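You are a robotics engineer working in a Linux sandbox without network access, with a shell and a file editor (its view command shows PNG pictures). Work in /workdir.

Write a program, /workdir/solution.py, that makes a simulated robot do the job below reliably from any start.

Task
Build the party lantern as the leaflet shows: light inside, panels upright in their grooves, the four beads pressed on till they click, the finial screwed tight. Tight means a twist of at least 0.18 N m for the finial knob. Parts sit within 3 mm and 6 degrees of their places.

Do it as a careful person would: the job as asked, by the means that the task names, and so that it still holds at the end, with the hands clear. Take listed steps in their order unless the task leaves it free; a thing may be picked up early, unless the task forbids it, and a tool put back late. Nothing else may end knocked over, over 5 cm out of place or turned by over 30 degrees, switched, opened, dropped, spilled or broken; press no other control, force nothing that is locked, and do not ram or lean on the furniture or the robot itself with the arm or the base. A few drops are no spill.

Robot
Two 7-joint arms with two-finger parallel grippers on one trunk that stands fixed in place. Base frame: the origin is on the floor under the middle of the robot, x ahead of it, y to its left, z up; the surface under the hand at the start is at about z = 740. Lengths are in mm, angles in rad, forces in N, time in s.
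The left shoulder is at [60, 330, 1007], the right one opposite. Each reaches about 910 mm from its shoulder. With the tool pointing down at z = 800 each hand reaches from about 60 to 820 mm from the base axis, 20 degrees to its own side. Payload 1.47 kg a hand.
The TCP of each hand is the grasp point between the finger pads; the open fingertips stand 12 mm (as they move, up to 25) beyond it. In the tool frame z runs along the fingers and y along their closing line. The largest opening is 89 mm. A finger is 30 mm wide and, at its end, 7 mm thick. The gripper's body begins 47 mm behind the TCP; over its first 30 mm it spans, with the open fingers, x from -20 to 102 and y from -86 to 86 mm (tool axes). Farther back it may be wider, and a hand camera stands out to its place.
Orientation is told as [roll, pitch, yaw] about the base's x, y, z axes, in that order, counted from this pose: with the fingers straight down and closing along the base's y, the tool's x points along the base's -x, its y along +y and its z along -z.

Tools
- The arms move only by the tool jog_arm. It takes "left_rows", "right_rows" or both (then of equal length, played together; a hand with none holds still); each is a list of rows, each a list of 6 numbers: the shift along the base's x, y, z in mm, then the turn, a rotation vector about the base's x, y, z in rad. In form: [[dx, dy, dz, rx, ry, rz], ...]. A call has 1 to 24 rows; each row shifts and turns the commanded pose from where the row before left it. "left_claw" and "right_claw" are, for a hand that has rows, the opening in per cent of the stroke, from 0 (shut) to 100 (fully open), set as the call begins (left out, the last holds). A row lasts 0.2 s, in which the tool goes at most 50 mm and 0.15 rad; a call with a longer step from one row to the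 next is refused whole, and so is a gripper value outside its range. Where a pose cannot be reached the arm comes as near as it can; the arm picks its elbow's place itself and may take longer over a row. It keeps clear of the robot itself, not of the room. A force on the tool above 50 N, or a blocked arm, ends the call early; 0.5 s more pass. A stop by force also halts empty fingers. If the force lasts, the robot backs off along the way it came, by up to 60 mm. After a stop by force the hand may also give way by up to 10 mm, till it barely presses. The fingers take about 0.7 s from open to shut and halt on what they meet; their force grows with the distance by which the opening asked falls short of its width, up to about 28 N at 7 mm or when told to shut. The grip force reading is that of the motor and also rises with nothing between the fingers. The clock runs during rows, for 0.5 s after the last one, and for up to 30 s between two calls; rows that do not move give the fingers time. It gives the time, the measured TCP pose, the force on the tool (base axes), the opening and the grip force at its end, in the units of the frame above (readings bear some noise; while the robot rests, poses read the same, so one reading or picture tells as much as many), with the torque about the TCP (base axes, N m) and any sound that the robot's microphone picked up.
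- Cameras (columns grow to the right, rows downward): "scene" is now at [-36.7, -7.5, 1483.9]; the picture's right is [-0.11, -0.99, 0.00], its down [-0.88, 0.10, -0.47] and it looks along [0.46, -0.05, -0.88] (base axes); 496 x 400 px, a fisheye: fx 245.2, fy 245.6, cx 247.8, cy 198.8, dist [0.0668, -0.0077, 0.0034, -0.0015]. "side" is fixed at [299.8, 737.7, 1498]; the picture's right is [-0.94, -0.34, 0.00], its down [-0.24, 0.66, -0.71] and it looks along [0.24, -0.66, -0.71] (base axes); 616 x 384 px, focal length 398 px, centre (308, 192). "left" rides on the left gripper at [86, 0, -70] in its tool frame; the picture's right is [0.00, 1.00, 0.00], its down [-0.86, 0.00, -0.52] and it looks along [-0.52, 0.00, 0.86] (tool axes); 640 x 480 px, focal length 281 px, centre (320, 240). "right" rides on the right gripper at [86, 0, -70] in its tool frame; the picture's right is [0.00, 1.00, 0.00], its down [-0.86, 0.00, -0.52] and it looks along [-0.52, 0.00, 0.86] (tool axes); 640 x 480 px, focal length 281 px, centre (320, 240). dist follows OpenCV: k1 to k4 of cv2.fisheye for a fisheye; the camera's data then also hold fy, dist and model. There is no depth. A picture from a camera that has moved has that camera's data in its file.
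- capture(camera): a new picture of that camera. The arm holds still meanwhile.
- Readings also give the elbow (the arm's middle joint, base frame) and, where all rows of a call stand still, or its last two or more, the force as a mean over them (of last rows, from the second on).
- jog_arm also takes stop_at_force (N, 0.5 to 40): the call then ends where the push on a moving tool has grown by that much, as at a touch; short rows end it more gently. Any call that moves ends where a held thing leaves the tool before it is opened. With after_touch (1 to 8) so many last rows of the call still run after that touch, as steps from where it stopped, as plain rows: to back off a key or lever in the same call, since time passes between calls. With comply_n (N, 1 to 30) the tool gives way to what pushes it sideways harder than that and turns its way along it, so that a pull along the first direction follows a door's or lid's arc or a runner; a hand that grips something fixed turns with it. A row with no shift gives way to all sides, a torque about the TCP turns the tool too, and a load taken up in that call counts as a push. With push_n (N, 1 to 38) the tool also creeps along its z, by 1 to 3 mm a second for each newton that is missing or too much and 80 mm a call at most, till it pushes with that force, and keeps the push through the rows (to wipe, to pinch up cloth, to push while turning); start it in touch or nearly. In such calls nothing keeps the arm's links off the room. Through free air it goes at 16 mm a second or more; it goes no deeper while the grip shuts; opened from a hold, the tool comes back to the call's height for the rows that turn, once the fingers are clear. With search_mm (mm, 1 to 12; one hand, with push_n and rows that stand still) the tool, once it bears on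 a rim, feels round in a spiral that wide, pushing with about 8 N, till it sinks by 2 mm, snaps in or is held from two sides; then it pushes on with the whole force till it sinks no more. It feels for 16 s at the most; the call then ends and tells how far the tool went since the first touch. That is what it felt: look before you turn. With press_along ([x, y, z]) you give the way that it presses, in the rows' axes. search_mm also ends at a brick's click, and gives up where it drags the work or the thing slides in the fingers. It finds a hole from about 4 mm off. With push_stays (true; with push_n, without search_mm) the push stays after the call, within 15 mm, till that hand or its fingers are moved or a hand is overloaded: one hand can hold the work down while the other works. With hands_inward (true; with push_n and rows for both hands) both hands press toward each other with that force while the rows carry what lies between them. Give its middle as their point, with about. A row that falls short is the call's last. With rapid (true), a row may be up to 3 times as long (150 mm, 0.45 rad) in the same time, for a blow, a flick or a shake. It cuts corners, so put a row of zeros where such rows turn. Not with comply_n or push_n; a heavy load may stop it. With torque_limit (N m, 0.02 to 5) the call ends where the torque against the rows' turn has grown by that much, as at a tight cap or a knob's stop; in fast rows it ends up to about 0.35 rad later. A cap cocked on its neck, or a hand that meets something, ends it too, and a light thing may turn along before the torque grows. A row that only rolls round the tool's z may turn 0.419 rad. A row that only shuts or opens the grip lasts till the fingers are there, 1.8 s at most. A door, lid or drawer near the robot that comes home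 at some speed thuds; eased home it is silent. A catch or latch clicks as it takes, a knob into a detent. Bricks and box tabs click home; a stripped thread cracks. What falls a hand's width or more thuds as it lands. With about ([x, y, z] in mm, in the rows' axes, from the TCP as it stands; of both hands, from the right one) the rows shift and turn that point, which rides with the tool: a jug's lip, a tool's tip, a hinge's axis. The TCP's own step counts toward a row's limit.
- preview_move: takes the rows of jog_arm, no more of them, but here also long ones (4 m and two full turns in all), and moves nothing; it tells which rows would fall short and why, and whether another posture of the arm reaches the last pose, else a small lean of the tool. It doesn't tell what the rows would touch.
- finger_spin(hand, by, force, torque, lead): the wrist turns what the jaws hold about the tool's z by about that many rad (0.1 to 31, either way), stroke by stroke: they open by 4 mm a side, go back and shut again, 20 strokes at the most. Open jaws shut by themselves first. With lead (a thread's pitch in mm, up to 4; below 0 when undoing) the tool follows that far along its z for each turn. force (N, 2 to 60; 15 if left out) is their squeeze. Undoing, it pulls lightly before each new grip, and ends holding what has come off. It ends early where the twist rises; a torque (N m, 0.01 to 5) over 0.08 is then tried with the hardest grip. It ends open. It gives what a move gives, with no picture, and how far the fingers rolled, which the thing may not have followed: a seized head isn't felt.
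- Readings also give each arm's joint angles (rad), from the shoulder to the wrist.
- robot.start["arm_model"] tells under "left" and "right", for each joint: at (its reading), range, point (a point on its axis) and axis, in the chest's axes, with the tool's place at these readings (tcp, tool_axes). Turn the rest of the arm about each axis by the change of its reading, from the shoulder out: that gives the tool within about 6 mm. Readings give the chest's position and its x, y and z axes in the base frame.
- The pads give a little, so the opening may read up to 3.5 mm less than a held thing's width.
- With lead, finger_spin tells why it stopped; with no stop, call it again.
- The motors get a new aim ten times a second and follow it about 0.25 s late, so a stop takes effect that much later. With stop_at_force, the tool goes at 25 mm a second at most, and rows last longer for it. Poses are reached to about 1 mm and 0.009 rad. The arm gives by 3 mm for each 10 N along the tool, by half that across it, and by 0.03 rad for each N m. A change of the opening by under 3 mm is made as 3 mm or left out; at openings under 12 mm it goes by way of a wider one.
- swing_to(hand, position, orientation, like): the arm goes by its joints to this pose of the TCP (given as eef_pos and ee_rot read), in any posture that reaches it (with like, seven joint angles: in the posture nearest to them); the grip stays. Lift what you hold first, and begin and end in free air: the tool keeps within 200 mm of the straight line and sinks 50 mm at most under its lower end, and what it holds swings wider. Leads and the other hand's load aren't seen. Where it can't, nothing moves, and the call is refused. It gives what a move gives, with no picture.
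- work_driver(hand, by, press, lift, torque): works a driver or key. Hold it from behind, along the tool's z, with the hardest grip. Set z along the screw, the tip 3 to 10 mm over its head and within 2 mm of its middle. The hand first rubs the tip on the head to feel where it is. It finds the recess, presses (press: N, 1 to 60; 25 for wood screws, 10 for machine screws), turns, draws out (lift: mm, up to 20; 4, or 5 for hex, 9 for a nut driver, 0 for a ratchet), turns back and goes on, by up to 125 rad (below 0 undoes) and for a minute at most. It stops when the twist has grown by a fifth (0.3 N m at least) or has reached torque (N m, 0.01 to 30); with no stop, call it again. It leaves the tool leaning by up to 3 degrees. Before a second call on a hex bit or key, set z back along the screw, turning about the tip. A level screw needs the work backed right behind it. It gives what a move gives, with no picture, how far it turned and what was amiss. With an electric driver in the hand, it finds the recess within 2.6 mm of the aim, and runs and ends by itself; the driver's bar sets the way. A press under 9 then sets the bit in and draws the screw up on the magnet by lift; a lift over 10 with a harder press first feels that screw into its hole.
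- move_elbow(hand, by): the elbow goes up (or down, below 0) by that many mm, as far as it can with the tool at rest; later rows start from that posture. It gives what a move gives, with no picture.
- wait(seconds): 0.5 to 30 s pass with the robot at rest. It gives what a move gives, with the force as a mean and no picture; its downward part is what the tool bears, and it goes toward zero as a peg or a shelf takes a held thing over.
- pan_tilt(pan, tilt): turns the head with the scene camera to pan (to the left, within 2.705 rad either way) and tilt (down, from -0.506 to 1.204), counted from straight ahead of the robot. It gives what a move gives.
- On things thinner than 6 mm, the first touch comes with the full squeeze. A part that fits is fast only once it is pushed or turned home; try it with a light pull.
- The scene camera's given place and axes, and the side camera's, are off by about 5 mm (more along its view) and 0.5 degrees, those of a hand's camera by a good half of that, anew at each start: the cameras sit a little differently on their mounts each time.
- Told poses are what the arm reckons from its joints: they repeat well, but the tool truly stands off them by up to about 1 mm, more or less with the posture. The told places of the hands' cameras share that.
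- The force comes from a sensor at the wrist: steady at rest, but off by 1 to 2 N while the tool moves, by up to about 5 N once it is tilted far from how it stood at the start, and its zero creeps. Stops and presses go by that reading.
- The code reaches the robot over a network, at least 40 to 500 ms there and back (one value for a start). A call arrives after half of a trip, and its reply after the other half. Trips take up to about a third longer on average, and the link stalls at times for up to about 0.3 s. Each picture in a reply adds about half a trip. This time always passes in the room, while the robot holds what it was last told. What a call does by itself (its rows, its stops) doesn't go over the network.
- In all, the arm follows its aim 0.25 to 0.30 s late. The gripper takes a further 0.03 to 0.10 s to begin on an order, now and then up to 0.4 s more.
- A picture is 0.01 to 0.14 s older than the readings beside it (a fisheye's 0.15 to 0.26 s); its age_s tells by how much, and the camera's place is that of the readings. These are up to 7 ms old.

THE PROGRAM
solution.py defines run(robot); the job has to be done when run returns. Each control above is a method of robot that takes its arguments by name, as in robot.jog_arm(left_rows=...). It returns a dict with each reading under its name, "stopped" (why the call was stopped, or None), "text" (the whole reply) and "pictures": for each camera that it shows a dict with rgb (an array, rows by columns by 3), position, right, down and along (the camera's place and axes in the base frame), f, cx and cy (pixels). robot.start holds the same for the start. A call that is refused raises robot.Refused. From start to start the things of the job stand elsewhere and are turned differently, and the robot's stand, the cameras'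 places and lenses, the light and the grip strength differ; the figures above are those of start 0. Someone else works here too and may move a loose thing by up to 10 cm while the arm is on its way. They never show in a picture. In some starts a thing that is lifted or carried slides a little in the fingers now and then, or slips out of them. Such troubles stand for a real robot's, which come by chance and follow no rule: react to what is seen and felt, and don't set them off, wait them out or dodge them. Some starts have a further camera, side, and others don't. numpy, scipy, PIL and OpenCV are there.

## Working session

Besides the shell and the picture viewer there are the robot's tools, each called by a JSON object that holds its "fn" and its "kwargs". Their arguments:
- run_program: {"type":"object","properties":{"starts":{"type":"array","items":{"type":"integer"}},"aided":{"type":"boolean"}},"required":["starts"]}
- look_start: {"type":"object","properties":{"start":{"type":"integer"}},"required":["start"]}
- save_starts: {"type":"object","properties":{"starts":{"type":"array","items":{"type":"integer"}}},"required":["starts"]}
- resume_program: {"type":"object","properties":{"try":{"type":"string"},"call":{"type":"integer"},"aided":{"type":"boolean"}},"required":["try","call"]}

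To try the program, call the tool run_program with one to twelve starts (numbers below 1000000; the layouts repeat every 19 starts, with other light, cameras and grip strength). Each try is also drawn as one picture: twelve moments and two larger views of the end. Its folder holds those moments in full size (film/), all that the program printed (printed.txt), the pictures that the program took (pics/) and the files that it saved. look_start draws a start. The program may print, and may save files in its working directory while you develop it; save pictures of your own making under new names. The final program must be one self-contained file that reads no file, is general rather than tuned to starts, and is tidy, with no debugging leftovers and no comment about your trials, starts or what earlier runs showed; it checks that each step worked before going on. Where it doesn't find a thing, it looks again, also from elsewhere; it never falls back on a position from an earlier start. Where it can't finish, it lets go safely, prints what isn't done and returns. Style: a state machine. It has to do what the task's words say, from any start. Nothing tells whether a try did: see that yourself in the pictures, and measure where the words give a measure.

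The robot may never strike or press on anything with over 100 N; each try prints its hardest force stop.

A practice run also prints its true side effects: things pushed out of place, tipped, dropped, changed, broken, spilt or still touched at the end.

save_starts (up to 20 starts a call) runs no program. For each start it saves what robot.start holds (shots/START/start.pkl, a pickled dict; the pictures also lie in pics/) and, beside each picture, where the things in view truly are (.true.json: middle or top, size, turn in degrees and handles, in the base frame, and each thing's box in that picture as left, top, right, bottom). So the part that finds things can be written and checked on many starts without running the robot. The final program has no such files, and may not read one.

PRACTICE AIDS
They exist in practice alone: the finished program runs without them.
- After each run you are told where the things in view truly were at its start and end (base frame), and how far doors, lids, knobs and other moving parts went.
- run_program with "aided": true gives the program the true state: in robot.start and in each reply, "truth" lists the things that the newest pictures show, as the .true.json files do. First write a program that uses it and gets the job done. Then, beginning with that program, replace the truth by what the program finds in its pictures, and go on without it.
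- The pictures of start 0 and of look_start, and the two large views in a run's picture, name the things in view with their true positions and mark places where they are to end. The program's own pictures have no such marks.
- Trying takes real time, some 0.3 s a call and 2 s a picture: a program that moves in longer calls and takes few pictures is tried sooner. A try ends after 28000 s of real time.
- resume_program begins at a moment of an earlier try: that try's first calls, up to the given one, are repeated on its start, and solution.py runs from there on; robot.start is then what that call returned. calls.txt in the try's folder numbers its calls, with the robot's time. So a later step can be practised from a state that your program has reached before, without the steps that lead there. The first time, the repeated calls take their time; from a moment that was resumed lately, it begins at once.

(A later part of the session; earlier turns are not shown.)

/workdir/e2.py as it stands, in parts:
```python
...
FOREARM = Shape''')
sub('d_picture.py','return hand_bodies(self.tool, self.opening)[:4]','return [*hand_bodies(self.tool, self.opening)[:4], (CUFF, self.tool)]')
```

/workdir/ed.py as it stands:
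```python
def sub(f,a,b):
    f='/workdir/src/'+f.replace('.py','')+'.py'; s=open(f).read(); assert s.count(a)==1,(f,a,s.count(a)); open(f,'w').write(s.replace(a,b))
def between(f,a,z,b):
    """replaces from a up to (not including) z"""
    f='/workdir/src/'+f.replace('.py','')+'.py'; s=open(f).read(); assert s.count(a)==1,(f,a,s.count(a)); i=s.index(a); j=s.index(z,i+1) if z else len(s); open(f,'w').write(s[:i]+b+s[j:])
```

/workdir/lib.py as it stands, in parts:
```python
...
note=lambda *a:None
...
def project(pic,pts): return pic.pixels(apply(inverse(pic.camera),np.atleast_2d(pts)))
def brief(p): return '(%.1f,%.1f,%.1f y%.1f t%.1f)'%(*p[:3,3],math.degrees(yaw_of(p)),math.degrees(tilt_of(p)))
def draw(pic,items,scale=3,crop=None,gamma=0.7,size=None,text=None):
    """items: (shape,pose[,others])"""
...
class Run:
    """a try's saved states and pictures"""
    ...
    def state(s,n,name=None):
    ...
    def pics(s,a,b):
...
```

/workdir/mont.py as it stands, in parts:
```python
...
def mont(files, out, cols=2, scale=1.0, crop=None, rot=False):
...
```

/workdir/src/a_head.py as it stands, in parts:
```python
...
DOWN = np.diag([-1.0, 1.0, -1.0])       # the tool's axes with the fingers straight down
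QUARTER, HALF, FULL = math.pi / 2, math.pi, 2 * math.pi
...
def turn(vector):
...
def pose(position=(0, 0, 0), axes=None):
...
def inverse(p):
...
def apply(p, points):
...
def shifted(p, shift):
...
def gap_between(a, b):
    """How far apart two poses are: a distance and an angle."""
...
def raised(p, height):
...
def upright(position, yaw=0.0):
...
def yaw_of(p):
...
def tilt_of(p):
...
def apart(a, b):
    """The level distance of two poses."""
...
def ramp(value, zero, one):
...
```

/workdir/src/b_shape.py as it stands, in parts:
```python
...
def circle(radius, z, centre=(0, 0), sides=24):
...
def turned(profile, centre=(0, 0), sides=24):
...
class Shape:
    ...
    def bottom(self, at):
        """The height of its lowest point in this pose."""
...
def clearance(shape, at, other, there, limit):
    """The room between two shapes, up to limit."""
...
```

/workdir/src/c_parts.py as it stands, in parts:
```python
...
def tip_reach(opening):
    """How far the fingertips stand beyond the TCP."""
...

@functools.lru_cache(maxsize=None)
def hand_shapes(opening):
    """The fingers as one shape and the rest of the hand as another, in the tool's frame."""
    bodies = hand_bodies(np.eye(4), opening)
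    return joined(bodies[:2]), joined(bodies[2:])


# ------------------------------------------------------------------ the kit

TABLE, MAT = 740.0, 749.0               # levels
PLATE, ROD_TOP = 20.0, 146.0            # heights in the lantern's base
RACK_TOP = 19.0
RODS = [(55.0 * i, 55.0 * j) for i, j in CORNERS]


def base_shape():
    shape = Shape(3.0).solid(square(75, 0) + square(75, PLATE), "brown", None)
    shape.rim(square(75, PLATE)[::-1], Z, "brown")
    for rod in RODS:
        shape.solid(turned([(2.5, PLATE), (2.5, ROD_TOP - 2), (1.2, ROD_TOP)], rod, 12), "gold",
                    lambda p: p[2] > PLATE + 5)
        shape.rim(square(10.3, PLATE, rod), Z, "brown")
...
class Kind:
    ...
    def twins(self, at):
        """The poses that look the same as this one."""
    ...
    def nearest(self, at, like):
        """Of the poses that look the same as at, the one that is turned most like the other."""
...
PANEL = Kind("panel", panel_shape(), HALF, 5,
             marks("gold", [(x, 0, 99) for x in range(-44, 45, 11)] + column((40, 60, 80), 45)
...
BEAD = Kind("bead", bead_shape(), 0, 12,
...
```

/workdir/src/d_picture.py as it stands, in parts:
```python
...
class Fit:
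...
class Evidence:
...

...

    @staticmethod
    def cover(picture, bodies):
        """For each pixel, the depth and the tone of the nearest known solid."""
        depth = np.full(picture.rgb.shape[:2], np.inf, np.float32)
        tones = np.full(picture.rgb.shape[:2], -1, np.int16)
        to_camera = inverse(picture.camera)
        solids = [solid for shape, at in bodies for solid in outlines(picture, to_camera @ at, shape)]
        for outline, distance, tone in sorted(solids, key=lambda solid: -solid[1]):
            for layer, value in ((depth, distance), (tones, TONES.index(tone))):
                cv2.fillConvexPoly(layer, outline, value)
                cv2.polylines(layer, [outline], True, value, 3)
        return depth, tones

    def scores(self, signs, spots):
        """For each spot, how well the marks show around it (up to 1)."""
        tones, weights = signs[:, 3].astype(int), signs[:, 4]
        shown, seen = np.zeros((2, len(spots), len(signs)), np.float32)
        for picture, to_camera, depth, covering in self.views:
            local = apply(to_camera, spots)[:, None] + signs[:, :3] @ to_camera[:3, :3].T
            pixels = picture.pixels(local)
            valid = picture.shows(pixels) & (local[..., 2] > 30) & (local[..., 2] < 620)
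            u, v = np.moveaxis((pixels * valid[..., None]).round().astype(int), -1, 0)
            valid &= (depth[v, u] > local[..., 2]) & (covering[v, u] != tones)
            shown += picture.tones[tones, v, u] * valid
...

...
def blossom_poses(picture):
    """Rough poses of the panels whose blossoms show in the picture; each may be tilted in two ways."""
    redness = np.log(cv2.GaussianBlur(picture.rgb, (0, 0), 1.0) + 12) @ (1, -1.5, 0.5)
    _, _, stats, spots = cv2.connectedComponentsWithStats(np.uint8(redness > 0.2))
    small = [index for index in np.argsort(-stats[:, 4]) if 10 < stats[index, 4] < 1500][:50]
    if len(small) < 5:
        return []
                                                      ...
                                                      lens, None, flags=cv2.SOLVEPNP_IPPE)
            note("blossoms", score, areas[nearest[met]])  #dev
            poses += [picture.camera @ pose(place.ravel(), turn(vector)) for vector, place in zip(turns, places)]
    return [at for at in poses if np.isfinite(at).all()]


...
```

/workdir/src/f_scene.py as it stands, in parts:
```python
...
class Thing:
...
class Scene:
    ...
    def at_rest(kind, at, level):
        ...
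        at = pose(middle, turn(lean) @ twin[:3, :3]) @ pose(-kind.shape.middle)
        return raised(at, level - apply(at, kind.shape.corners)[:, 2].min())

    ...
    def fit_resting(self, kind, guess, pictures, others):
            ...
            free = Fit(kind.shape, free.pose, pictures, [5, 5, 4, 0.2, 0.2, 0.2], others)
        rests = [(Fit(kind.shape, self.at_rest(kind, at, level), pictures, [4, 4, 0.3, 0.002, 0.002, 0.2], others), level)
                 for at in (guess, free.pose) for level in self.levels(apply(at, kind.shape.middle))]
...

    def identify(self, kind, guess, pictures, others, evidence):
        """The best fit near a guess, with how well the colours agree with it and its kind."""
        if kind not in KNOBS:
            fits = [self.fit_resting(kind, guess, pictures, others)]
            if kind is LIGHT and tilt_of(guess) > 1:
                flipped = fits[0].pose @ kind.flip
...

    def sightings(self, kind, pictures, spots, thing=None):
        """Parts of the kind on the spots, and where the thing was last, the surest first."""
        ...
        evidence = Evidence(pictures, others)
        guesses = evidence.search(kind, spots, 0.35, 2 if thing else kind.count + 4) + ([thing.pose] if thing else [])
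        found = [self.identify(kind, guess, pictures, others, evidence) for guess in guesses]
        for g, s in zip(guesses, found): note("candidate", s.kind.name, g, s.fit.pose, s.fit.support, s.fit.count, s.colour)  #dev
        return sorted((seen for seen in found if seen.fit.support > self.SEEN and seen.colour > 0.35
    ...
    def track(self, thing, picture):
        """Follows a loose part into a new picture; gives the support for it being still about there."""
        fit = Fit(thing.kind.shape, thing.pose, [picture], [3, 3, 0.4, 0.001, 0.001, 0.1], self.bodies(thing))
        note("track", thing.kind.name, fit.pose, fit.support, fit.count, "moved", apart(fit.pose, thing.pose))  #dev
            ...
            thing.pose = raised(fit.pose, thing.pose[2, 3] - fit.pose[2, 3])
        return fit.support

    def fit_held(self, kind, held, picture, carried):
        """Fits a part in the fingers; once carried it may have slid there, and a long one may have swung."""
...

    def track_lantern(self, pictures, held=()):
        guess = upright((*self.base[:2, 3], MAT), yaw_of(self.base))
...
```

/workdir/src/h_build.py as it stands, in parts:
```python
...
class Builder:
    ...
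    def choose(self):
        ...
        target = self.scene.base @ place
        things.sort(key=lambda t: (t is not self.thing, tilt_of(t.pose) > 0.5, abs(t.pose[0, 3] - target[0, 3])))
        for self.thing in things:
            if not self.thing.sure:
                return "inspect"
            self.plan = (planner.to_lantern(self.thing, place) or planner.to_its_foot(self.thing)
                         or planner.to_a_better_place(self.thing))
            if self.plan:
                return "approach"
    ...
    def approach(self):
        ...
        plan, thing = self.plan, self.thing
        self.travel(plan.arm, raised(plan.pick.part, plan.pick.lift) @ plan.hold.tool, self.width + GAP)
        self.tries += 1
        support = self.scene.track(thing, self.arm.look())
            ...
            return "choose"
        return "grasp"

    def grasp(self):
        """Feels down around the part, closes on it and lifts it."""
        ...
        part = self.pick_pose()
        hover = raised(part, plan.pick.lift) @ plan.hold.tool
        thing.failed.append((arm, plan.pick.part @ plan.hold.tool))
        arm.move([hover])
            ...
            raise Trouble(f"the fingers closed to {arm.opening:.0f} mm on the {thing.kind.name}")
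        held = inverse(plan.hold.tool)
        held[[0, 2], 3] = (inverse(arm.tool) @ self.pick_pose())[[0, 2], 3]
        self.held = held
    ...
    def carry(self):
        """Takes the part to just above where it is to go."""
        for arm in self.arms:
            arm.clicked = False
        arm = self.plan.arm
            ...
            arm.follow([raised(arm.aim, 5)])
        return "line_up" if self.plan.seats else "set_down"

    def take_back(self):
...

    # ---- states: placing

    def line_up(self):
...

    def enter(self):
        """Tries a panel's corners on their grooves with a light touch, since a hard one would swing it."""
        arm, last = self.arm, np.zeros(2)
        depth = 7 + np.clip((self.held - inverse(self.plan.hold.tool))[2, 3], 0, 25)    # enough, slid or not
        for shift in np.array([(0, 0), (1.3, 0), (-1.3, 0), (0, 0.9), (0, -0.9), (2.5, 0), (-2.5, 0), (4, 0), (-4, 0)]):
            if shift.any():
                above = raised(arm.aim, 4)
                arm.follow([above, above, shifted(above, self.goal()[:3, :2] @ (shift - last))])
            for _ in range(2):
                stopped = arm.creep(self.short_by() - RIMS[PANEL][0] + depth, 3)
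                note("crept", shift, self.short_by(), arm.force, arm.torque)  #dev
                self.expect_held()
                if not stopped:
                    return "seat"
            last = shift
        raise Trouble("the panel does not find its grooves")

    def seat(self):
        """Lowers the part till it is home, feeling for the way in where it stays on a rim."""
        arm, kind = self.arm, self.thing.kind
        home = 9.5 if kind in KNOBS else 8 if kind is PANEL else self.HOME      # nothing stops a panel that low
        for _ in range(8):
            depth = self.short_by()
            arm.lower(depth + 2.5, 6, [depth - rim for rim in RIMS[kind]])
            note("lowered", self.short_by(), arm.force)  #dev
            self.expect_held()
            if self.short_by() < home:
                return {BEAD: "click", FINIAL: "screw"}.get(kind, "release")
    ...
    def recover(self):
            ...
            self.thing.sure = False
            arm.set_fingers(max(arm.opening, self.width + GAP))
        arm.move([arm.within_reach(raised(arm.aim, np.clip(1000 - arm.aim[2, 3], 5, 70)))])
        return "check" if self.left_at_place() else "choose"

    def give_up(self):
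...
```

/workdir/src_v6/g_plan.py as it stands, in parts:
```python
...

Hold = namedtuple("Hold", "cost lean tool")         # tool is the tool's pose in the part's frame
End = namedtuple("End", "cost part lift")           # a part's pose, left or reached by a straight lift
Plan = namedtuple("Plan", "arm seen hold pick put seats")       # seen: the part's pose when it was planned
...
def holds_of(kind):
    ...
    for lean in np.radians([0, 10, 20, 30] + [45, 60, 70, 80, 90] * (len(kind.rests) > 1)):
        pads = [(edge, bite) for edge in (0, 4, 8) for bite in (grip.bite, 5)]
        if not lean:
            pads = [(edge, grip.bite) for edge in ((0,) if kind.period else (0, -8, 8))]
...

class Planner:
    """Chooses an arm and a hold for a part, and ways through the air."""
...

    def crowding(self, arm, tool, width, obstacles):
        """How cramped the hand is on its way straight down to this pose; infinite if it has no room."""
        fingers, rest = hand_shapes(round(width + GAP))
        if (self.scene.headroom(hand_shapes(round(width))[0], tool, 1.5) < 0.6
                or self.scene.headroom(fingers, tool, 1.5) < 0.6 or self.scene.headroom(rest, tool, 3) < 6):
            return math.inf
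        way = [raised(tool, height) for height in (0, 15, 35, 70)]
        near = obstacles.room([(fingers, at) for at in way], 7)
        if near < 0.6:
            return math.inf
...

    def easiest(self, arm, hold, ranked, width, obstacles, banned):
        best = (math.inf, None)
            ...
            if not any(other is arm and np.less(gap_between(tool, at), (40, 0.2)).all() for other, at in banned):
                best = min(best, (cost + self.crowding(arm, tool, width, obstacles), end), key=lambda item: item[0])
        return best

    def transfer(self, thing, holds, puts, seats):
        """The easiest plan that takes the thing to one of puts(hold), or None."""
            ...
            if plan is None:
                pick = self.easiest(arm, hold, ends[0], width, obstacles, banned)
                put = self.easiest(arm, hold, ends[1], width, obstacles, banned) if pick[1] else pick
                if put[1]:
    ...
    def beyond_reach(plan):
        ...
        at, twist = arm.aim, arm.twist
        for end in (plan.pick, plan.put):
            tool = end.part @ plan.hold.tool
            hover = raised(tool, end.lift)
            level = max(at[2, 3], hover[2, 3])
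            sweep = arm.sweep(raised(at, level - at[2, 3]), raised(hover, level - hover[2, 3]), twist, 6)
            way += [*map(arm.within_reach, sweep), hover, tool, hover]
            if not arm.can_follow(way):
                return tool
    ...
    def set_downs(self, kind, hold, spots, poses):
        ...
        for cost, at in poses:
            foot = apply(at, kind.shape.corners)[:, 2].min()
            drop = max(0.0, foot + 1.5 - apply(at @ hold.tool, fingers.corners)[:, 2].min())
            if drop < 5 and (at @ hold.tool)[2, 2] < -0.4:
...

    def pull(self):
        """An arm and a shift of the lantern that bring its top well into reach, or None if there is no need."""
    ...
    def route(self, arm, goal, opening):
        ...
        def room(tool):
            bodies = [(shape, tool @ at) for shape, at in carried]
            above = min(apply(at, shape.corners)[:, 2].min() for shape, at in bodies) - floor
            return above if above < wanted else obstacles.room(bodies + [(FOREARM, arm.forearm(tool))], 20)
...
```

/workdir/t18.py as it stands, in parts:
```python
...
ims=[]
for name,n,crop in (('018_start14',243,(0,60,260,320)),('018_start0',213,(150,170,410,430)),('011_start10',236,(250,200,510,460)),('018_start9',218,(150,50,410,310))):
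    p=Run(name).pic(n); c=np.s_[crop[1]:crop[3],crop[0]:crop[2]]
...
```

```bash
cd /workdir && python3 - <<'EOF'
from ed import *
sub('d_picture','''    redness = np.log(cv2.GaussianBlur(picture.rgb, (0, 0), 1.0) + 12) @ (1, -1.5, 0.5)
    _, _, stats, spots = cv2.connectedComponentsWithStats(np.uint8(redness > 0.2))
    small = [index for index in np.argsort(-stats[:, 4]) if 10 < stats[index, 4] < 1500][:50]
''','''    redness = np.log(cv2.GaussianBlur(picture.rgb, (0, 0), 1.0) + 12) @ (1, -1.5, 0.5)
    _, labels, stats, spots = cv2.connectedComponentsWithStats(np.uint8(redness > 0.2))
    small = [index for index in np.unique(labels[redness > 0.35]) if 10 < stats[index, 4] < 1500][:50]
''')
sub('d_picture','''            note("blossoms", score, areas[nearest[met]])  #dev
''','')
# ---- scene
sub('f_scene','''        if kind not in KNOBS:
            fits = [self.fit_resting(kind, guess, pictures, others)]
''','''        if kind not in KNOBS:
            fits = [self.fit_resting(kind, guess, pictures, others)]
''')
sub('f_scene','''        rests = [(Fit(kind.shape, self.at_rest''','''        if kind is PANEL and tilt_of(free.pose) > 0.1:
            return free
        rests = [(Fit(kind.shape, self.at_rest''')
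sub('f_scene','''        guesses = evidence.search(kind, spots, 0.35, 2 if thing else kind.count + 4) + ([thing.pose] if thing else [])
''','''        guesses = self.stray_panels(pictures, spots, thing) if kind is PANEL else []
        if not guesses and not (kind is PANEL and thing):
            guesses = evidence.search(kind, spots, 0.35, 2 if thing else kind.count + 4)
        guesses += [thing.pose] if thing else []
''')
sub('f_scene','''    def sightings(self''','''    def stray_panels(self, pictures, spots, thing):
        """Rough poses of the panels over the spots whose blossoms show, but for the thing's known fellows."""
        known = ([apply(self.base @ place, kind.shape.middle) for kind, place in self.built if kind is PANEL]
                 + [other.middle for other in self.loose if other.kind is PANEL and other is not thing])
        seen = [(at, apply(at, PANEL.shape.middle)) for picture in pictures for at in blossom_poses(picture)]
        return [at for at, middle in seen if TABLE - 15 < middle[2] < MAT + ROD_TOP + 30
                and np.linalg.norm((spots - middle)[:, :2], axis=1).min(initial=np.inf) < 25
                and all(np.linalg.norm(middle - other) > 18 for other in known)]

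    def sightings(self''')
sub('f_scene','''        return raised(at, level - apply(at, kind.shape.corners)[:, 2].min())''','''        return raised(at, level - kind.shape.bottom(at))''')
sub('f_scene','''    def track_lantern(''','''    def racks(self):
        return [at for shape, at in self.fixtures if shape is HOLDERS[PANEL]]

    def track_rack(self, near, picture, held):
        """Measures the rack that is nearest to a pose; gives the move from its old pose to the new one."""
        rack = min(self.racks(), key=lambda at: apart(at, near))
        others = [body for body in self.bodies() if body[1] is not rack]
        fit = Fit(HOLDERS[PANEL], rack, [picture], [2, 2, 0.5, 0.002, 0.002, 0.02], [*others, *held], reaches=(4, 3, 2))
        note("rack", rack, fit.pose, fit.support, fit.count)  #dev
        if fit.support < self.SEEN:
            return np.eye(4)
        moved = upright((*fit.pose[:2, 3], MAT), yaw_of(fit.pose)) @ inverse(rack)
        rack[:] = moved @ rack
        return moved

    def track_lantern(''')
# ---- planning
sub('g_plan','''Hold = namedtuple("Hold", "cost lean tool")         # tool is the tool's pose in the part's frame
''','''# tool is the tool's pose in the held part's frame.  The fingers may come in along their
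# length, from back away, and may move the part by squaring as they close.
Hold = namedtuple("Hold", "cost lean tool back squaring", defaults=[0.0, np.eye(4)])
''')
sub('g_plan','''        pads = [(edge, bite) for edge in (0, 4, 8) for bite in (grip.bite, 5)]
''','''        pads = [(edge, bite) for edge in (0, 4, 8, -7)[:4 if lean < 0.2 else 3] for bite in (grip.bite, 5)]
''')
sub('g_plan','''class Planner:''','''@functools.lru_cache(maxsize=None)
def pinches():
    """The ways to take a fallen panel by an edge or a corner, from a slant if need be."""
    width, holds = GRIPS[PANEL].width, []
    fingers, reach = hand_shapes(round(width + GAP))[0], tip_reach(width)
    places = [(share, lean, 0) for share in (-0.7, -0.35, 0, 0.35, 0.7) for lean in (-0.45, 0, 0.45)]
    places += [(1, lean, 4) for lean in (0.35, 0.79, 1.22)]
    for stand, (share, lean, extra), bite in itertools.product(ON_EDGE, places, (17, 11, 7)):
        corner = apply(stand, PANEL.shape.corners).max(0)
        edge = inverse(stand) @ pose(corner * (share, 0, 1), turn(Y * lean) @ DOWN)
        tool = edge @ pose(Z * (bite + extra - reach))
        for skew, shift in [(0, 0), *((side * s, side * d) for side in (1, -1) for s in (0.2, 0.4, 0.6) for d in (0, 2.5))]:
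            coming = edge @ pose((0, shift, (bite + extra) / 2), turn(X * skew)) @ pose(Z * ((bite + extra) / 2 - reach))
            room = clearance(fingers, coming, PANEL.shape, np.eye(4), 5)
            if room > 1.2:
                cost = 0.3 * (17 - bite) + 3 * abs(skew) + abs(lean) + abs(share) + 2 * ramp(room, 5, 1)
                holds.append(Hold(cost, lean, tool, 32.0, coming @ inverse(tool)))
    return holds


class Planner:''')
sub('g_plan','''    def crowding(self, arm, tool, width, obstacles):
        """How cramped the hand is on its way straight down to this pose; infinite if it has no room."""''','''    def crowding(self, arm, tool, back, width, obstacles):
        """How cramped the hand is on its way down to this pose and up again; infinite if it has no room."""''')
sub('g_plan','''        way = [raised(tool, height) for height in (0, 15, 35, 70)]
''','''        way = [raised(tool, height) @ pose(-Z * away) for away in {0, back / 2, back} for height in (0, 15, 35, 70)]
''')
sub('g_plan','''    def easiest(self, arm, hold, ranked, width, obstacles, banned):''','''    def easiest(self, arm, hold, back, ranked, width, obstacles, banned):''')
sub('g_plan','''                best = min(best, (cost + self.crowding(arm, tool, width, obstacles), end), key=lambda item: item[0])''',
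'''                cost += self.crowding(arm, tool, back, width, obstacles)
                best = min(best, (cost, end), key=lambda item: item[0])''')
between('g_plan','''    def transfer(self''','''            for arm in self.arms:
                ends =''','''    @staticmethod
    def takings(thing, loosely):
        """The poses that the thing can be taken in, each with a cost; the fingers square a lying knob."""
        skews = [0.0]
        if thing.kind in KNOBS and tilt_of(thing.pose) > 1:
            skews += [0.2, -0.2, 0.4, -0.4] + [0.8, -0.8, 1.2, -1.2, QUARTER] * (loosely and thing.kind is BEAD)
        return [(8 * abs(skew), upright(thing.middle, skew) @ shifted(twin, -thing.middle))
                for twin in thing.kind.twins(thing.pose) for skew in skews]

    def transfer(self, thing, holds, puts, seats):
        """The easiest plan that takes the thing to one of puts(hold), or None."""
        shape, obstacles, queue, banned = thing.kind.shape, self.obstacles(thing), [], list(thing.failed)
        top, width = apply(thing.pose, shape.corners)[:, 2].max(), GRIPS[thing.kind].width
        fingers, takings = hand_shapes(round(width + GAP))[0], self.takings(thing, not seats)
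        for hold in holds:
            picks = []
            for cost, twin in takings:
                part, slant = twin @ hold.squaring, 0.0 if hold.back else abs(twin[2, 1])
                tool = part @ hold.tool
                if tool[2, 2] < -0.4 and slant < 0.6 and fingers.bottom(tool) > TABLE - 1:
                    lift = max(45.0, top + 20 - fingers.bottom(tool), MAT + 30 - shape.bottom(part))
                    picks.append(End(cost + 20 * slant ** 2, part, lift))
''')
sub('g_plan','''                pick = self.easiest(arm, hold, ends[0], width, obstacles, banned)
                put = self.easiest(arm, hold, ends[1], width, obstacles, banned) if pick[1] else pick''','''                pick = self.easiest(arm, hold, hold.back, ends[0], width, obstacles, banned)
                put = self.easiest(arm, hold, 0.0, ends[1], width, obstacles, banned) if pick[1] else pick''')
sub('g_plan','''        for end in (plan.pick, plan.put):
            tool = end.part @ plan.hold.tool
            hover = raised(tool, end.lift)
            level = max(at[2, 3], hover[2, 3])
            sweep = arm.sweep(raised(at, level - at[2, 3]), raised(hover, level - hover[2, 3]), twist, 6)
            way += [*map(arm.within_reach, sweep), hover, tool, hover]
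''','''        for end, back in ((plan.pick, plan.hold.back), (plan.put, 0.0)):
            tool = end.part @ plan.hold.tool
            hover, away = raised(tool, end.lift), pose(-Z * back)
            level = max(at[2, 3], hover[2, 3])
            sweep = arm.sweep(raised(at, level - at[2, 3]), raised(hover @ away, level - hover[2, 3]), twist, 6)
            way += [*map(arm.within_reach, sweep), hover @ away, tool @ away, tool, hover]
''')
sub('g_plan','''            foot = apply(at, kind.shape.corners)[:, 2].min()
            drop = max(0.0, foot + 1.5 - apply(at @ hold.tool, fingers.corners)[:, 2].min())''','''            foot = kind.shape.bottom(at)
            drop = max(0.0, foot + 1.5 - fingers.bottom(at @ hold.tool))''')
sub('g_plan','''min(apply(at, shape.corners)[:, 2].min() for shape, at in bodies)''','''min(shape.bottom(at) for shape, at in bodies)''')
sub('g_plan','''    def pull(self):''','''    def to_a_rack(self, thing):
        """Stands a fallen panel in a free rack, a corner first; one that stands on a wrong edge is turned."""
        scene, ends = self.scene, []
        others = Obstacles([(other.kind.shape, other.pose) for other in scene.loose if other is not thing]
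                           + [(scene.lantern, scene.base)])
        stands = abs(thing.pose[2, 1]) < 0.12 and any(apart(pose(thing.middle), rack) < 25 for rack in scene.racks())
        for rack, stand, slant, yaw in itertools.product(scene.racks(), ON_EDGE, (0.08, -0.08), (0, HALF)):
            part = rack @ upright(Z * 4, yaw) @ pose(axes=turn(Y * slant)) @ stand
            if not (stands and tilt_of(part) > tilt_of(thing.pose) - 0.5) and others.room([(PANEL.shape, part)], 4) > 3:
                ends.append(End(2 * tilt_of(stand), part, RACK_TOP + 12))
        return self.transfer(thing, pinches(), lambda hold: [end for end in ends if end.part[2] @ hold.tool[:, 2] < -0.5],
                             False)

    def plan(self, thing, place):
        """A plan that takes the thing to its place in the lantern or, failing that, makes it easier to take."""
        if thing.kind is PANEL:
            return tilt_of(thing.pose) < 0.15 and self.to_lantern(thing, place) or self.to_a_rack(thing)
        return self.to_lantern(thing, place) or self.to_its_foot(thing) or self.to_a_better_place(thing)

    def pull(self):''')
# ---- states
sub('h_build','''        things.sort(key=lambda t: (t is not self.thing, tilt_of(t.pose) > 0.5, abs(t.pose[0, 3] - target[0, 3])))
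''','''        things.sort(key=lambda t: (t is not self.thing, np.linalg.norm((t.middle - target[:3, 3])[:2]) > 90,
                                   tilt_of(t.pose) > 0.3, abs(t.pose[0, 3] - target[0, 3])))
''')
sub('h_build','''            self.plan = (planner.to_lantern(self.thing, place) or planner.to_its_foot(self.thing)
                         or planner.to_a_better_place(self.thing))
''','''            self.plan = planner.plan(self.thing, place)
''')
sub('h_build','''        self.travel(plan.arm, raised(plan.pick.part, plan.pick.lift) @ plan.hold.tool, self.width + GAP)
''','''        hover = raised(plan.pick.part, plan.pick.lift) @ plan.hold.tool
        self.travel(plan.arm, hover @ pose(-Z * plan.hold.back), self.width + GAP)
''')
between('h_build','''        hover = raised(part, plan.pick.lift) @ plan.hold.tool
        thing.failed''','''        held = inverse(plan.hold.tool)
''','''        tool, back = part @ plan.hold.tool, plan.hold.back
        hover = raised(tool, plan.pick.lift)
        thing.failed.append((arm, plan.pick.part @ plan.hold.tool))
        arm.move([hover @ pose(-Z * back)])
        inward = [tool @ pose(-Z * away) for away in np.arange(back - 2, -1, -2)]
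        if arm.lower(plan.pick.lift, 6) or arm.follow(inward, stop_at_force=4):
            if arm.tool[2, 3] > tool[2, 3] + 2.5:
                raise Trouble(f"the fingers met something beside the {thing.kind.name}")
            arm.follow([raised(arm.tool, 0.5 if back else 1.5)])
        if self.scene.track(thing, arm.look()) < Scene.GLIMPSED or apart(self.pick_pose(), part) > 3.5:
            raise Trouble(f"the {thing.kind.name} is not between the fingers")
        arm.set_fingers(0)
        if not (self.holding() or back and arm.opening > self.width):       # lifting squares it
            raise Trouble(f"the fingers closed to {arm.opening:.0f} mm on the {thing.kind.name}")
''')
sub('h_build','''        return "line_up" if self.plan.seats else "set_down"
''','''        return "line_up" if self.plan.seats else "find_slot" if self.thing.kind is PANEL else "set_down"
''')
sub('h_build','''    # ---- states: placing
''','''    def find_slot(self):
        """Brings a panel that had fallen exactly over the slot of a rack."""
        arm, put = self.arm, self.plan.put
        for _ in range(2):
            picture = self.see_held()
            moved = self.scene.track_rack(put.part @ pose(PANEL.shape.middle), picture,
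                                          [(PANEL.shape, picture.tool @ self.held)])
            put = put._replace(part=moved @ put.part)
            self.plan = self.plan._replace(put=put)
            arm.move([raised(put.part, put.lift) @ inverse(self.held)])
            arm.settle(self.held, raised(put.part, put.lift), 1.0)
        return "enter"

    # ---- states: placing
''')
between('h_build','''    def enter(self):''','''    def seat(self):''','''    def enter(self):
        """Tries a panel on its grooves or its slot with a light touch, since a hard one would swing it."""
        arm, last = self.arm, np.zeros(2)
        if self.plan.seats:     # low enough, whether it has slid or not
            low = RIMS[PANEL][0] - 7 - np.clip((self.held - inverse(self.plan.hold.tool))[2, 3], 0, 25)
            shifts = [(1.3, 0), (0, 0.9), (2.5, 0), (4, 0)]
        else:
            low, shifts = 8, [(0, 0.8), (0, 1.6), (0, 2.4)]
        for shift in [last, *(side * np.array(shift) for shift in shifts for side in (1, -1))]:
            if shift.any():
                above = raised(arm.aim, 4)
                arm.follow([above, above, shifted(above, self.goal()[:3, :2] @ (shift - last))])
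            for _ in range(2):
                stopped = arm.creep(self.short_by() - low, 3)
                note("crept", shift, self.short_by(), arm.force, arm.torque)  #dev
                self.expect_held()
                if not stopped:
                    return "seat" if self.plan.seats else "leave_in_rack"
            last = shift
        raise Trouble("the panel does not find its way in")

    def leave_in_rack(self):
        self.arm.creep(self.short_by() - 1, 3)
        self.let_go()
        return "choose"

''')
sub('h_build','''            arm.set_fingers(max(arm.opening, self.width + GAP))
''','''            arm.set_fingers(max(arm.opening, self.width + GAP))
        if self.plan and self.plan.hold.back:
            arm.follow([arm.aim @ pose(-Z * self.plan.hold.back)], stop_at_force=15)
''')
EOF
cat > t26.py <<'EOF'
from lib import *
import lib
class Fake:
    def preview_move(s,**k): return {'text':'ok'}
lib.note=lambda *a: print('   ',*[brief(x) if isinstance(x,np.ndarray) and x.shape==(4,4) else round(x,2) if isinstance(x,float) else x for x in a]) if a[0]!='candidate' or '-v' in sys.argv else None
t=time.time(); print(len(pinches()),time.time()-t)
ims=[]
for name,a,z in (('018_start0',210,216),('018_start14',242,248),('018_start9',217,221),('019_start73',166,170)):
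    r=Run(name); b=r.state(a); sc=b.scene; ps=r.pics(a,z)
    while not sc.missing(PANEL): sc.loose.remove([x for x in sc.loose if x.kind is PANEL][-1])
    t=time.time(); n=len(sc.loose); sc.find([PANEL],ps,sc.spots(ps[0].tool[:3,3],260)); print(name,[p.n for p in ps],'%.1fs'%(time.time()-t))
    for th in sc.loose[n:]:
        pl=b.planner; pl.hand_over_to=lambda a:None
        for arm in b.arms: arm.robot=Fake()
        t=time.time(); p=pl.plan(th,b.step.place); print('  planned in %.1f'%(time.time()-t), p and (apply(p.hold.tool,Z*tip_reach(4)).round(),np.degrees(gap_between(p.hold.squaring,np.eye(4))[1]).round(),p.pick.lift,brief(p.put.part)))
        for q in ps[:2]:
            im=draw(q,[(PANEL.shape,th.pose,sc.bodies(th))],crop=[0,0,640,480],scale=1)
            if p:
                im=np.ascontiguousarray(im[::-1,::-1])
                for sh in hand_shapes(18):
                    for u in project(q,apply(p.pick.part@p.hold.tool,sh.wire)): cv2.circle(im,tuple(int(v) for v in np.clip(u,-1e4,1e4)),1,(0,0,255),-1)
                im=np.ascontiguousarray(im[::-1,::-1])
            ims.append(im)
mont(ims,'v/a.png',4,0.75)
EOF
python3 t26.py
```

```text
1908 0.6600644588470459
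    found panel (593.6,407.9,769.5 y-88.5 t106.4) 0.86
018_start0 [213, 215] 0.4sTraceback (most recent call last):
  File "/workdir/t26.py", line 15, in <module>
    t=time.time(); p=pl.plan(th,b.step.place); print('  planned in %.1f'%(time.time()-t), p and (apply(p.hold.tool,Z*tip_reach(4)).round(),np.degrees(gap_between(p.hold.squaring,np.eye(4))[1]).round(),p.pick.lift,brief(p.put.part)))
                     ~~~~~~~^^^^^^^^^^^^^^^^^
  File "/workdir/src/g_plan.py", line 240, in plan
    return tilt_of(thing.pose) < 0.15 and self.to_lantern(thing, place) or self.to_a_rack(thing)
                                                                           ~~~~~~~~~~~~~~^^^^^^^
  File "/workdir/src/g_plan.py", line 234, in to_a_rack
    return self.transfer(thing, pinches(), lambda hold: [end for end in ends if end.part[2] @ hold.tool[:, 2] < -0.5],
           ~~~~~~~~~~~~~^^^^^^^^^^^^^^^^^^^^^^^^^^^^^^^^^^^^^^^^^^^^^^^^^^^^^^^^^^^^^^^^^^^^^^^^^^^^^^^^^^^^^^^^^^^^^^
                         False)
                         ^^^^^^
  File "/workdir/src/g_plan.py", line 152, in transfer
    note("plan", kind.name, arm.side, cost, "lean", math.degrees(hold.lean), hold.cost, plan.pick.part @ hold.tool, plan.put.part @ hold.tool, "ok" if beyond is None else "no")  #dev
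                 ^^^^
NameError: name 'kind' is not defined. Did you mean: 'Kind'?
```

```bash
cd /workdir && sed -i 's/note("plan", kind.name/note("plan", thing.kind.name/' src/g_plan.py && python3 t26.py
```

```text
1908 0.8171942234039307
    found panel (593.6,407.9,769.5 y-88.5 t106.4) 0.86
018_start0 [213, 215] 0.6s
    plan panel left 20.8 lean 45.26 8.0 (592.2,352.7,784.4 y163.8 t135.1) (585.3,378.9,863.1 y92.3 t139.8) ok
  planned in 1.8 (array([-40.,   0.,   8.]), np.float64(34.0), 104.95399352824825, '(585.1,383.8,804.9 y92.3 t94.6)')
    found panel (356.2,311.2,765.3 y89.9 t39.3) 0.92
018_start14 [243, 247] 0.5s
    plan panel left 7.74 lean 0.0 4.81 (294.1,310.4,858.1 y101.4 t175.1) (473.0,305.8,867.1 y-88.8 t175.4) ok
  planned in 2.1 (array([ 0.,  0., 90.]), np.float64(34.0), 45.0, '(472.9,315.0,753.0 y-88.8 t4.6)')
    found panel (487.4,1.1,798.6 y90.3 t29.8) 0.93
018_start9 [218, 220] 0.9s
    plan panel left 1.91 lean 0.0 0.0 (433.4,0.7,892.7 y-89.4 t150.2) (420.1,279.0,861.2 y90.1 t175.4) ok
  planned in 2.9 (array([ 0.,  0., 84.]), np.float64(0.0), 45.0, '(420.1,287.6,753.0 y90.1 t4.6)')
    found panel (562.4,226.3,754.0 y-150.3 t79.3) 0.98
019_start73 [167, 169] 0.9s
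  planned in 0.8 None
```

View /workdir/v/a.png

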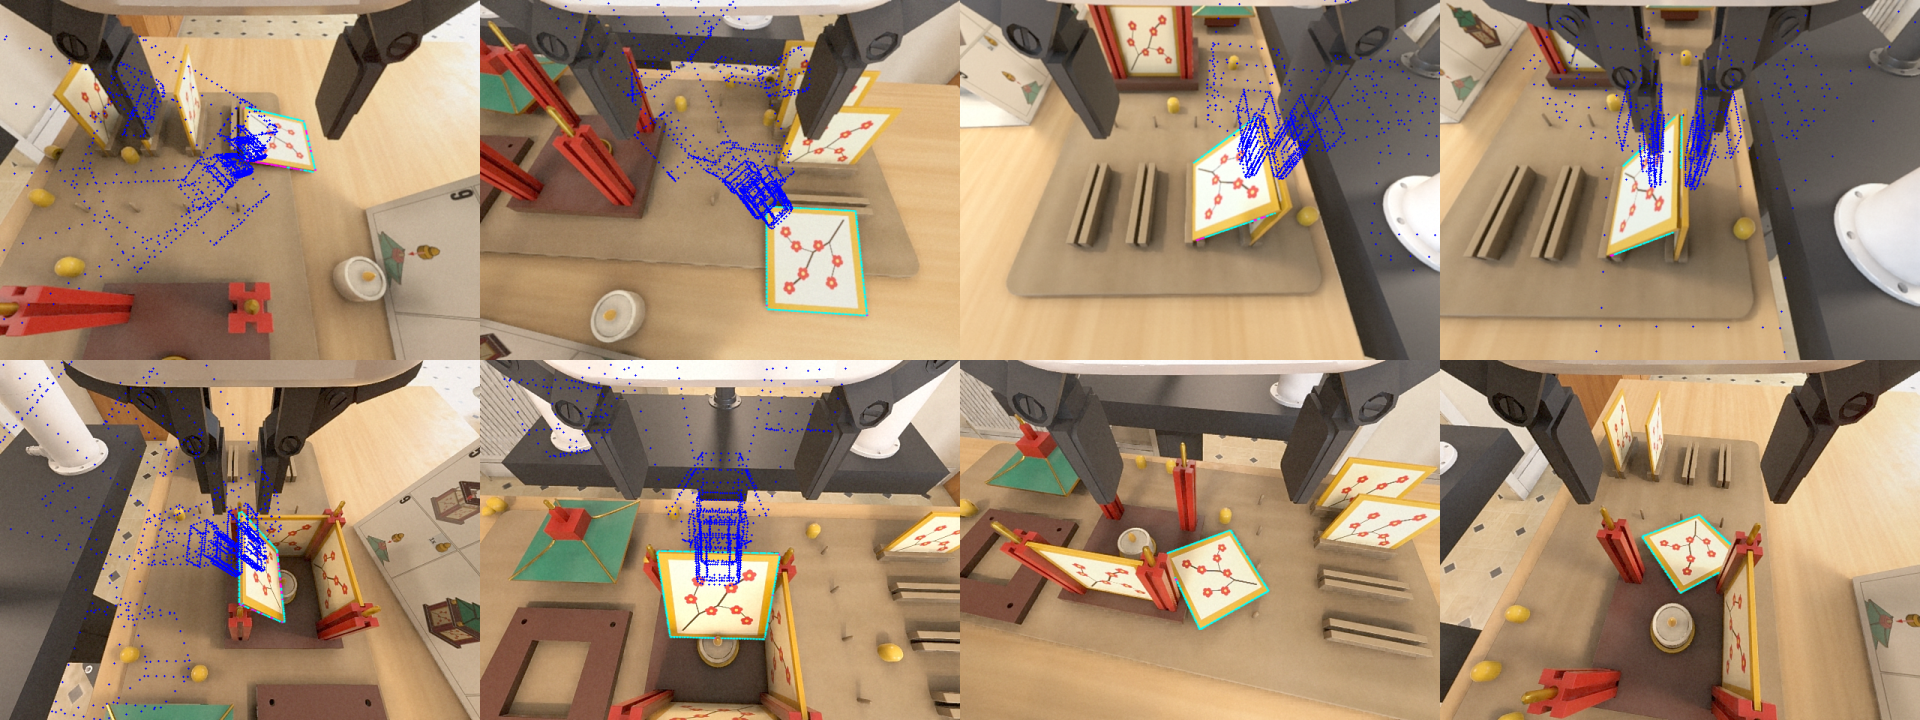

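```bash
cd /workdir && cat > t27.py <<'EOF'
from lib import *
r=Run('019_start73'); b=r.state(166); sc=b.scene; ps=r.pics(166,170)
sc.find([PANEL],ps,sc.spots(ps[0].tool[:3,3],260)); th=sc.loose[-1]; pl=b.planner; ob=pl.obstacles(th)
print(apply(th.pose,[(x,0,z) for x in (-48,48) for z in (0,101)]).round(1),sc.base[:3,3],[(t.kind.name,t.middle.round()) for t in sc.loose if apart(t.pose,th.pose)<200])
rng=np.random.default_rng(0); out=[]; import collections; C=collections.Counter()
for i in range(150000):
    op=rng.choice([12,15,18]); fingers,rest=hand_shapes(int(op)); reach=tip_reach(4)
    k=rng.integers(4); stand=ON_EDGE[k]; corner=apply(stand,PANEL.shape.corners).max(0)
    if rng.random()<.5: share,lean,extra=1,rng.uniform(0,1.57),3
    else: share,lean,extra=rng.uniform(-1,1),rng.uniform(-.7,.7),0
    bite=rng.uniform(3,12)+extra; skew=rng.uniform(-.8,.8); shift=rng.uniform(0,5)*np.sign(skew); roll=rng.choice([0,0,.15,-.15,.3,-.3])
    edge=inverse(stand)@pose(corner*(share,0,1),turn(Y*lean)@DOWN)
    coming=edge@pose((0,shift,bite/2),turn(X*skew)@turn(Z*roll))@pose(Z*(bite/2-reach))
    tool=th.pose@coming
    if tool[2,2]>-.4: continue
    if fingers.bottom(tool)<749.3: continue
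    room=clearance(fingers,coming,PANEL.shape,np.eye(4),5)
    if room<1: C['self']+=1; continue
    if rest.bottom(tool)<753: C['rest ground']+=1; continue
    if ob.room([(fingers,tool)],3)<.6: C['fingers']+=1; continue
    if ob.room([(rest,tool)],5)<3: C['rest']+=1; continue
    out.append((bite-extra,op,k,share,lean,skew,shift,roll,room,math.degrees(math.asin(-tool[2,2])),*apply(tool,Z*reach),*tool[:2,2],b.arms[0].strain(tool),b.arms[1].strain(tool)))
print(C,len(out)); out.sort(reverse=True); print(np.array(out[:14]))
EOF
python3 t27.py
```

```text
[[600.7 254.5 747.3]
 [661.5 176.  766.1]
 [524.1 198.2 760.7]
 [584.9 119.8 779.4]] [580.41  82.27 747.47] [('panel', array([458., 372., 800.])), ('panel', array([518., 371., 800.])), ('bead', array([494., 190., 759.])), ('panel', array([593., 187., 763.]))]
Counter({'self': 16399, 'fingers': 4539, 'rest ground': 1103, 'rest': 212}) 446
[[ 10.34  18.     1.     1.     0.7   -0.79  -2.35   0.     1.2   44.25 650.18 176.09 763.6   -0.7   -0.13    inf    inf]
 [ 10.25  18.     1.     1.     1.06  -0.78  -2.42   0.     1.2   48.54 651.16 179.96 762.83  -0.65   0.12    inf    inf]
 [  9.9   18.     1.     1.     1.31  -0.75  -2.73   0.15   1.23  50.25 652.78 182.39 762.82  -0.57   0.28    inf    inf]
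 [  9.89  18.     1.     1.     1.52  -0.64  -3.01  -0.15   1.21  46.54 654.1  184.51 763.16  -0.51   0.46    inf    inf]
 [  9.77  18.     1.     1.     1.55  -0.62  -3.32  -0.15   1.06  45.36 654.39 184.83 763.57  -0.5    0.49    inf    inf]
 [  9.77  18.     1.     1.     0.49  -0.78  -2.89   0.     1.03  41.38 650.77 174.02 764.87  -0.7   -0.27    inf    inf]
 [  9.77  18.     1.     1.     0.43  -0.77  -1.75  -0.15   1.3   39.79 650.82 173.14 763.98  -0.7   -0.31    inf    inf]
 [  9.72  18.     1.     1.     1.22  -0.74  -2.92  -0.15   1.17  48.44 652.26 181.59 763.33  -0.62   0.24    inf    inf]
 [  9.68  18.     1.     1.     1.55  -0.66  -2.94  -0.3    1.31  47.82 654.51 184.48 763.06  -0.49   0.46    inf    inf]
 [  9.57  15.     0.    -0.98  -0.34  -0.63  -0.89   0.     2.12  42.69 653.45 179.61 763.22  -0.67   0.3     inf    inf]
 [  9.57  18.     1.     1.     0.28  -0.78  -1.59  -0.15   1.04  38.59 651.48 171.66 764.19  -0.67  -0.41    inf    inf]
 [  9.53  18.     1.     1.     1.26  -0.75  -2.28  -0.15   1.58  49.71 652.7  181.68 762.65  -0.6    0.25    inf    inf]
 [  9.49  18.     1.     1.     1.42  -0.67  -1.71  -0.15   1.74  47.04 653.59 183.13 762.13  -0.56   0.39    inf    inf]
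 [  9.48  18.     1.     1.     0.68  -0.78  -2.52  -0.15   1.48  43.79 650.89 175.99 764.13  -0.71  -0.14    inf    inf]]
```

```bash
cd /workdir && sed -i 's/^print(C,len(out)); out.sort/out=[o for o in out if min(o[-2:])<99]; print(C,len(out)); out.sort/; s/range(150000)/range(400000)/' t27.py && python3 t27.py
```

```text
[[600.7 254.5 747.3]
 [661.5 176.  766.1]
 [524.1 198.2 760.7]
 [584.9 119.8 779.4]] [580.41  82.27 747.47] [('panel', array([458., 372., 800.])), ('panel', array([518., 371., 800.])), ('bead', array([494., 190., 759.])), ('panel', array([593., 187., 763.]))]
Counter({'self': 43607, 'fingers': 12094, 'rest ground': 2996, 'rest': 574}) 42
[[  9.51  15.     3.     0.69  -0.02  -0.76  -2.13   0.     1.01  50.65 539.84 190.86 761.24   0.57   0.28   2.17   4.3 ]
 [  9.02  18.     3.     0.64   0.11  -0.76  -2.86   0.     1.23  49.18 541.68 187.92 762.86   0.62   0.2    2.26   4.38]
 [  7.81  18.     3.     0.84  -0.05  -0.8   -2.46   0.15   2.25  53.12 534.04 195.98 760.85   0.54   0.27   2.06   4.29]
 [  7.68  18.     3.     0.54   0.34  -0.79  -3.61  -0.15   1.08  47.87 544.3  182.29 765.35   0.67   0.04   2.36   4.64]
 [  7.06  18.     3.     0.65   0.01  -0.57  -4.95   0.     1.15  40.02 539.8  189.11 765.95   0.68   0.36   2.71   4.78]
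 [  6.93  18.     3.     0.64   0.11  -0.73  -2.77  -0.15   2.06  47.35 540.1  187.35 763.72   0.64   0.21   2.34   4.43]
 [  5.9   15.     3.     0.57   0.37  -0.7   -2.22  -0.3    1.41  42.13 542.33 182.59 764.72   0.74   0.05   2.63   4.72]
 [  5.51  15.     3.     0.62   0.23  -0.68  -2.5   -0.15   1.68  42.92 540.04 185.51 764.49   0.71   0.16   2.58   4.68]
 [  5.47  15.     3.     0.57   0.43  -0.74  -3.97  -0.3    1.48  44.   541.9  182.66 766.54   0.72  -0.     2.55   4.74]
 [  5.15  15.     3.     0.84   0.06  -0.8   -2.37   0.     2.24  51.71 532.53 194.47 762.09   0.58   0.21   2.13   4.37]
 [  5.14  18.     3.     0.66   0.09  -0.78  -3.94   0.     1.82  50.23 538.1  187.69 765.37   0.61   0.2    2.21   4.32]
 [  4.86  15.     3.     0.74   0.03  -0.69  -2.29   0.     2.37  46.04 535.58 190.5  763.27   0.63   0.29   2.41   4.54]
 [  4.82  15.     3.     0.75   0.01  -0.76  -3.87   0.     1.24  50.34 535.09 191.22 764.59   0.58   0.26   2.19   4.34]
 [  4.78  15.     3.     0.57   0.11  -0.76  -1.07   0.     1.92  48.91 540.7  183.26 763.64   0.63   0.2    2.28   4.3 ]]
```

```bash
cd /workdir && python3 - <<'EOF'
from ed import *
sub('g_plan','''for share in (-0.7, -0.35, 0, 0.35, 0.7) for lean in (-0.45, 0, 0.45)]''','''for share in (0, 0.35, -0.35, 0.65, -0.65, 0.85, -0.85) for lean in (0, 0.45, -0.45)]''')
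sub('g_plan','''    for stand, (share, lean, extra), bite in itertools.product(ON_EDGE, places, (17, 11, 7)):
''','''    skews = [(0, 0)] + [(way * skew, way * shift) for way in (1, -1) for skew in (0.2, 0.4, 0.6, 0.78) for shift in (0, 2.4)]
    for stand, (share, lean, extra), bite in itertools.product(ON_EDGE, places, (17, 11, 7.5)):
''')
sub('g_plan','''        for skew, shift in [(0, 0), *((side * s, side * d) for side in (1, -1) for s in (0.2, 0.4, 0.6) for d in (0, 2.5))]:
''','''        for skew, shift in skews:
''')
sub('g_plan','''        fingers, rest = hand_shapes(round(width + GAP))
        if (self.scene.headroom(hand_shapes(round(width))[0], tool, 1.5) < 0.6
                or''','''        (fingers, rest), shut = hand_shapes(round(width + GAP)), hand_shapes(round(width))[0]
        if (self.scene.headroom(shut, tool, 1.5) < 0.6
                or''')
sub('g_plan','''        near = obstacles.room([(fingers, at) for at in way], 7)
''','''        near = obstacles.room([(fingers, at) for at in way] + [(shut, tool)] * (back > 0), 7)
''')
between('f_scene','''        fit = Fit(thing.kind.shape, thing.pose, [picture], [3, 3, 0.4''','''        return fit.support

''','''        propped = thing.kind is PANEL and tilt_of(thing.pose) > 0.15
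        fit = Fit(thing.kind.shape, thing.pose, [picture], [3, 3, 2 if propped else 0.4, 0.001, 0.001, 0.1],
                  self.bodies(thing))
        note("track", thing.kind.name, fit.pose, fit.support, fit.count, "moved", apart(fit.pose, thing.pose))  #dev
        if fit.support > self.SEEN:
            thing.pose = fit.pose if propped else raised(fit.pose, thing.pose[2, 3] - fit.pose[2, 3])
''')
between('h_build','''        return "grasp"

    def grasp(self):''','''        if not (self.holding() or back''','''        return "reach"

    def reach(self):
        """Feels down around the part; under the edge of a fallen panel the fingers come in at a slant."""
        arm, plan, thing = self.arm, self.plan, self.thing
        part, back = self.pick_pose(), plan.hold.back
        thing.failed.append((arm, plan.pick.part @ plan.hold.tool))
        arm.move([raised(part, plan.pick.lift) @ plan.hold.tool @ pose(-Z * back)])
        stopped = arm.lower(plan.pick.lift, 6)
        if back and not stopped:
            self.scene.track(thing, arm.look())
            part = self.pick_pose()
            arm.settle(np.eye(4), part @ plan.hold.tool @ pose(-Z * back), 1.0)
            stopped = arm.follow([arm.aim @ pose(Z * step) for step in np.arange(2, back + 1, 2)], stop_at_force=4)
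        if stopped:
            if arm.tool[2, 3] > (part @ plan.hold.tool)[2, 3] + 2.5:
                raise Trouble(f"the fingers met something beside the {thing.kind.name}")
            arm.follow([raised(arm.tool, 0.5 if back else 1.5)])
        if self.scene.track(thing, arm.look()) < Scene.GLIMPSED or apart(self.pick_pose(), part) > 3.5:
            raise Trouble(f"the {thing.kind.name} is not between the fingers")
        return "grasp"

    def grasp(self):
        """Closes on the part and lifts it."""
        arm, plan, thing, part = self.arm, self.plan, self.thing, self.pick_pose()
        hover = raised(part, plan.pick.lift) @ plan.hold.tool
        arm.set_fingers(0)
''')
sub('h_build','''        if not (self.holding() or back and arm.opening > self.width):       # lifting squares it''','''        if not (self.holding() or plan.hold.back and arm.opening > self.width):     # lifting squares it''')
sub('h_build','''(inverse(arm.tool) @ self.pick_pose())[[0, 2], 3]''','''(inverse(arm.tool) @ part)[[0, 2], 3]''')
EOF
python3 t26.py; sed -n '/def grasp/,/def carry/p' src/h_build.py
```

```text
2720 1.7996556758880615
    found panel (593.6,407.9,769.5 y-88.5 t106.4) 0.86
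018_start0 [213, 215] 0.7s
    plan panel left 19.32 lean 45.26 8.57 (594.6,354.6,786.2 y-8.1 t145.0) (581.2,481.4,862.6 y92.3 t139.3) ok
  planned in 2.8 (array([40.,  0.,  8.]), np.float64(45.0), 119.27267524622971, '(581.4,476.7,804.9 y92.3 t94.6)')
    found panel (356.2,311.2,765.3 y89.9 t39.3) 0.92
018_start14 [243, 247] 0.4s
    plan panel left 8.96 lean 25.78 1.87 (324.7,365.3,809.3 y-43.9 t117.6) (471.8,365.3,811.0 y-88.8 t120.4) ok
  planned in 3.4 (array([-33.,   0.,  43.]), np.float64(11.0), np.float64(86.2403093706098), '(472.9,315.0,753.0 y-88.8 t4.6)')
    found panel (487.4,1.1,798.6 y90.3 t29.8) 0.93
018_start9 [218, 220] 0.8s
    plan panel left 1.91 lean 0.0 0.0 (433.4,0.7,892.7 y-89.4 t150.2) (420.1,279.0,861.2 y90.1 t175.4) ok
  planned in 3.8 (array([ 0.,  0., 84.]), np.float64(0.0), 45.0, '(420.1,287.6,753.0 y90.1 t4.6)')
    found panel (562.4,226.3,754.0 y-150.3 t79.3) 0.98
019_start73 [167, 169] 1.0s
    plan panel left 17.3 lean 0.0 7.16 (525.9,182.0,782.0 y-83.3 t141.5) (577.9,346.0,868.3 y-91.2 t175.4) ok
  planned in 1.1 (array([40.,  0., 18.]), np.float64(45.0), 89.93523145770769, '(577.4,323.2,804.9 y-91.2 t94.6)')
    def grasp(self):
        """Closes on the part and lifts it."""
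        arm, plan, thing, part = self.arm, self.plan, self.thing, self.pick_pose()
        hover = raised(part, plan.pick.lift) @ plan.hold.tool
        arm.set_fingers(0)
        if not (self.holding() or plan.hold.back and arm.opening > self.width):     # lifting squares it
            raise Trouble(f"the fingers closed to {arm.opening:.0f} mm on the {thing.kind.name}")
        held = inverse(plan.hold.tool)
        held[[0, 2], 3] = (inverse(arm.tool) @ part)[[0, 2], 3]
        self.held = held
        self.scene.loose.remove(thing)
        if thing.kind is FINIAL and plan.seats and gap_between(part, self.goal())[0] < 10 and tilt_of(part) < 0.1:
            return "screw"          # it sits on its thread, and lifting it would lift the roofs
        if arm.follow([raised(arm.aim, 12), raised(arm.aim, 28)], stop_at_force=20):
            raise Trouble(f"the {thing.kind.name} did not come up")
        arm.move([hover])
        thing.failed.clear()
        self.see_held(carried=False)
        return "carry"

    def carry(self):
```

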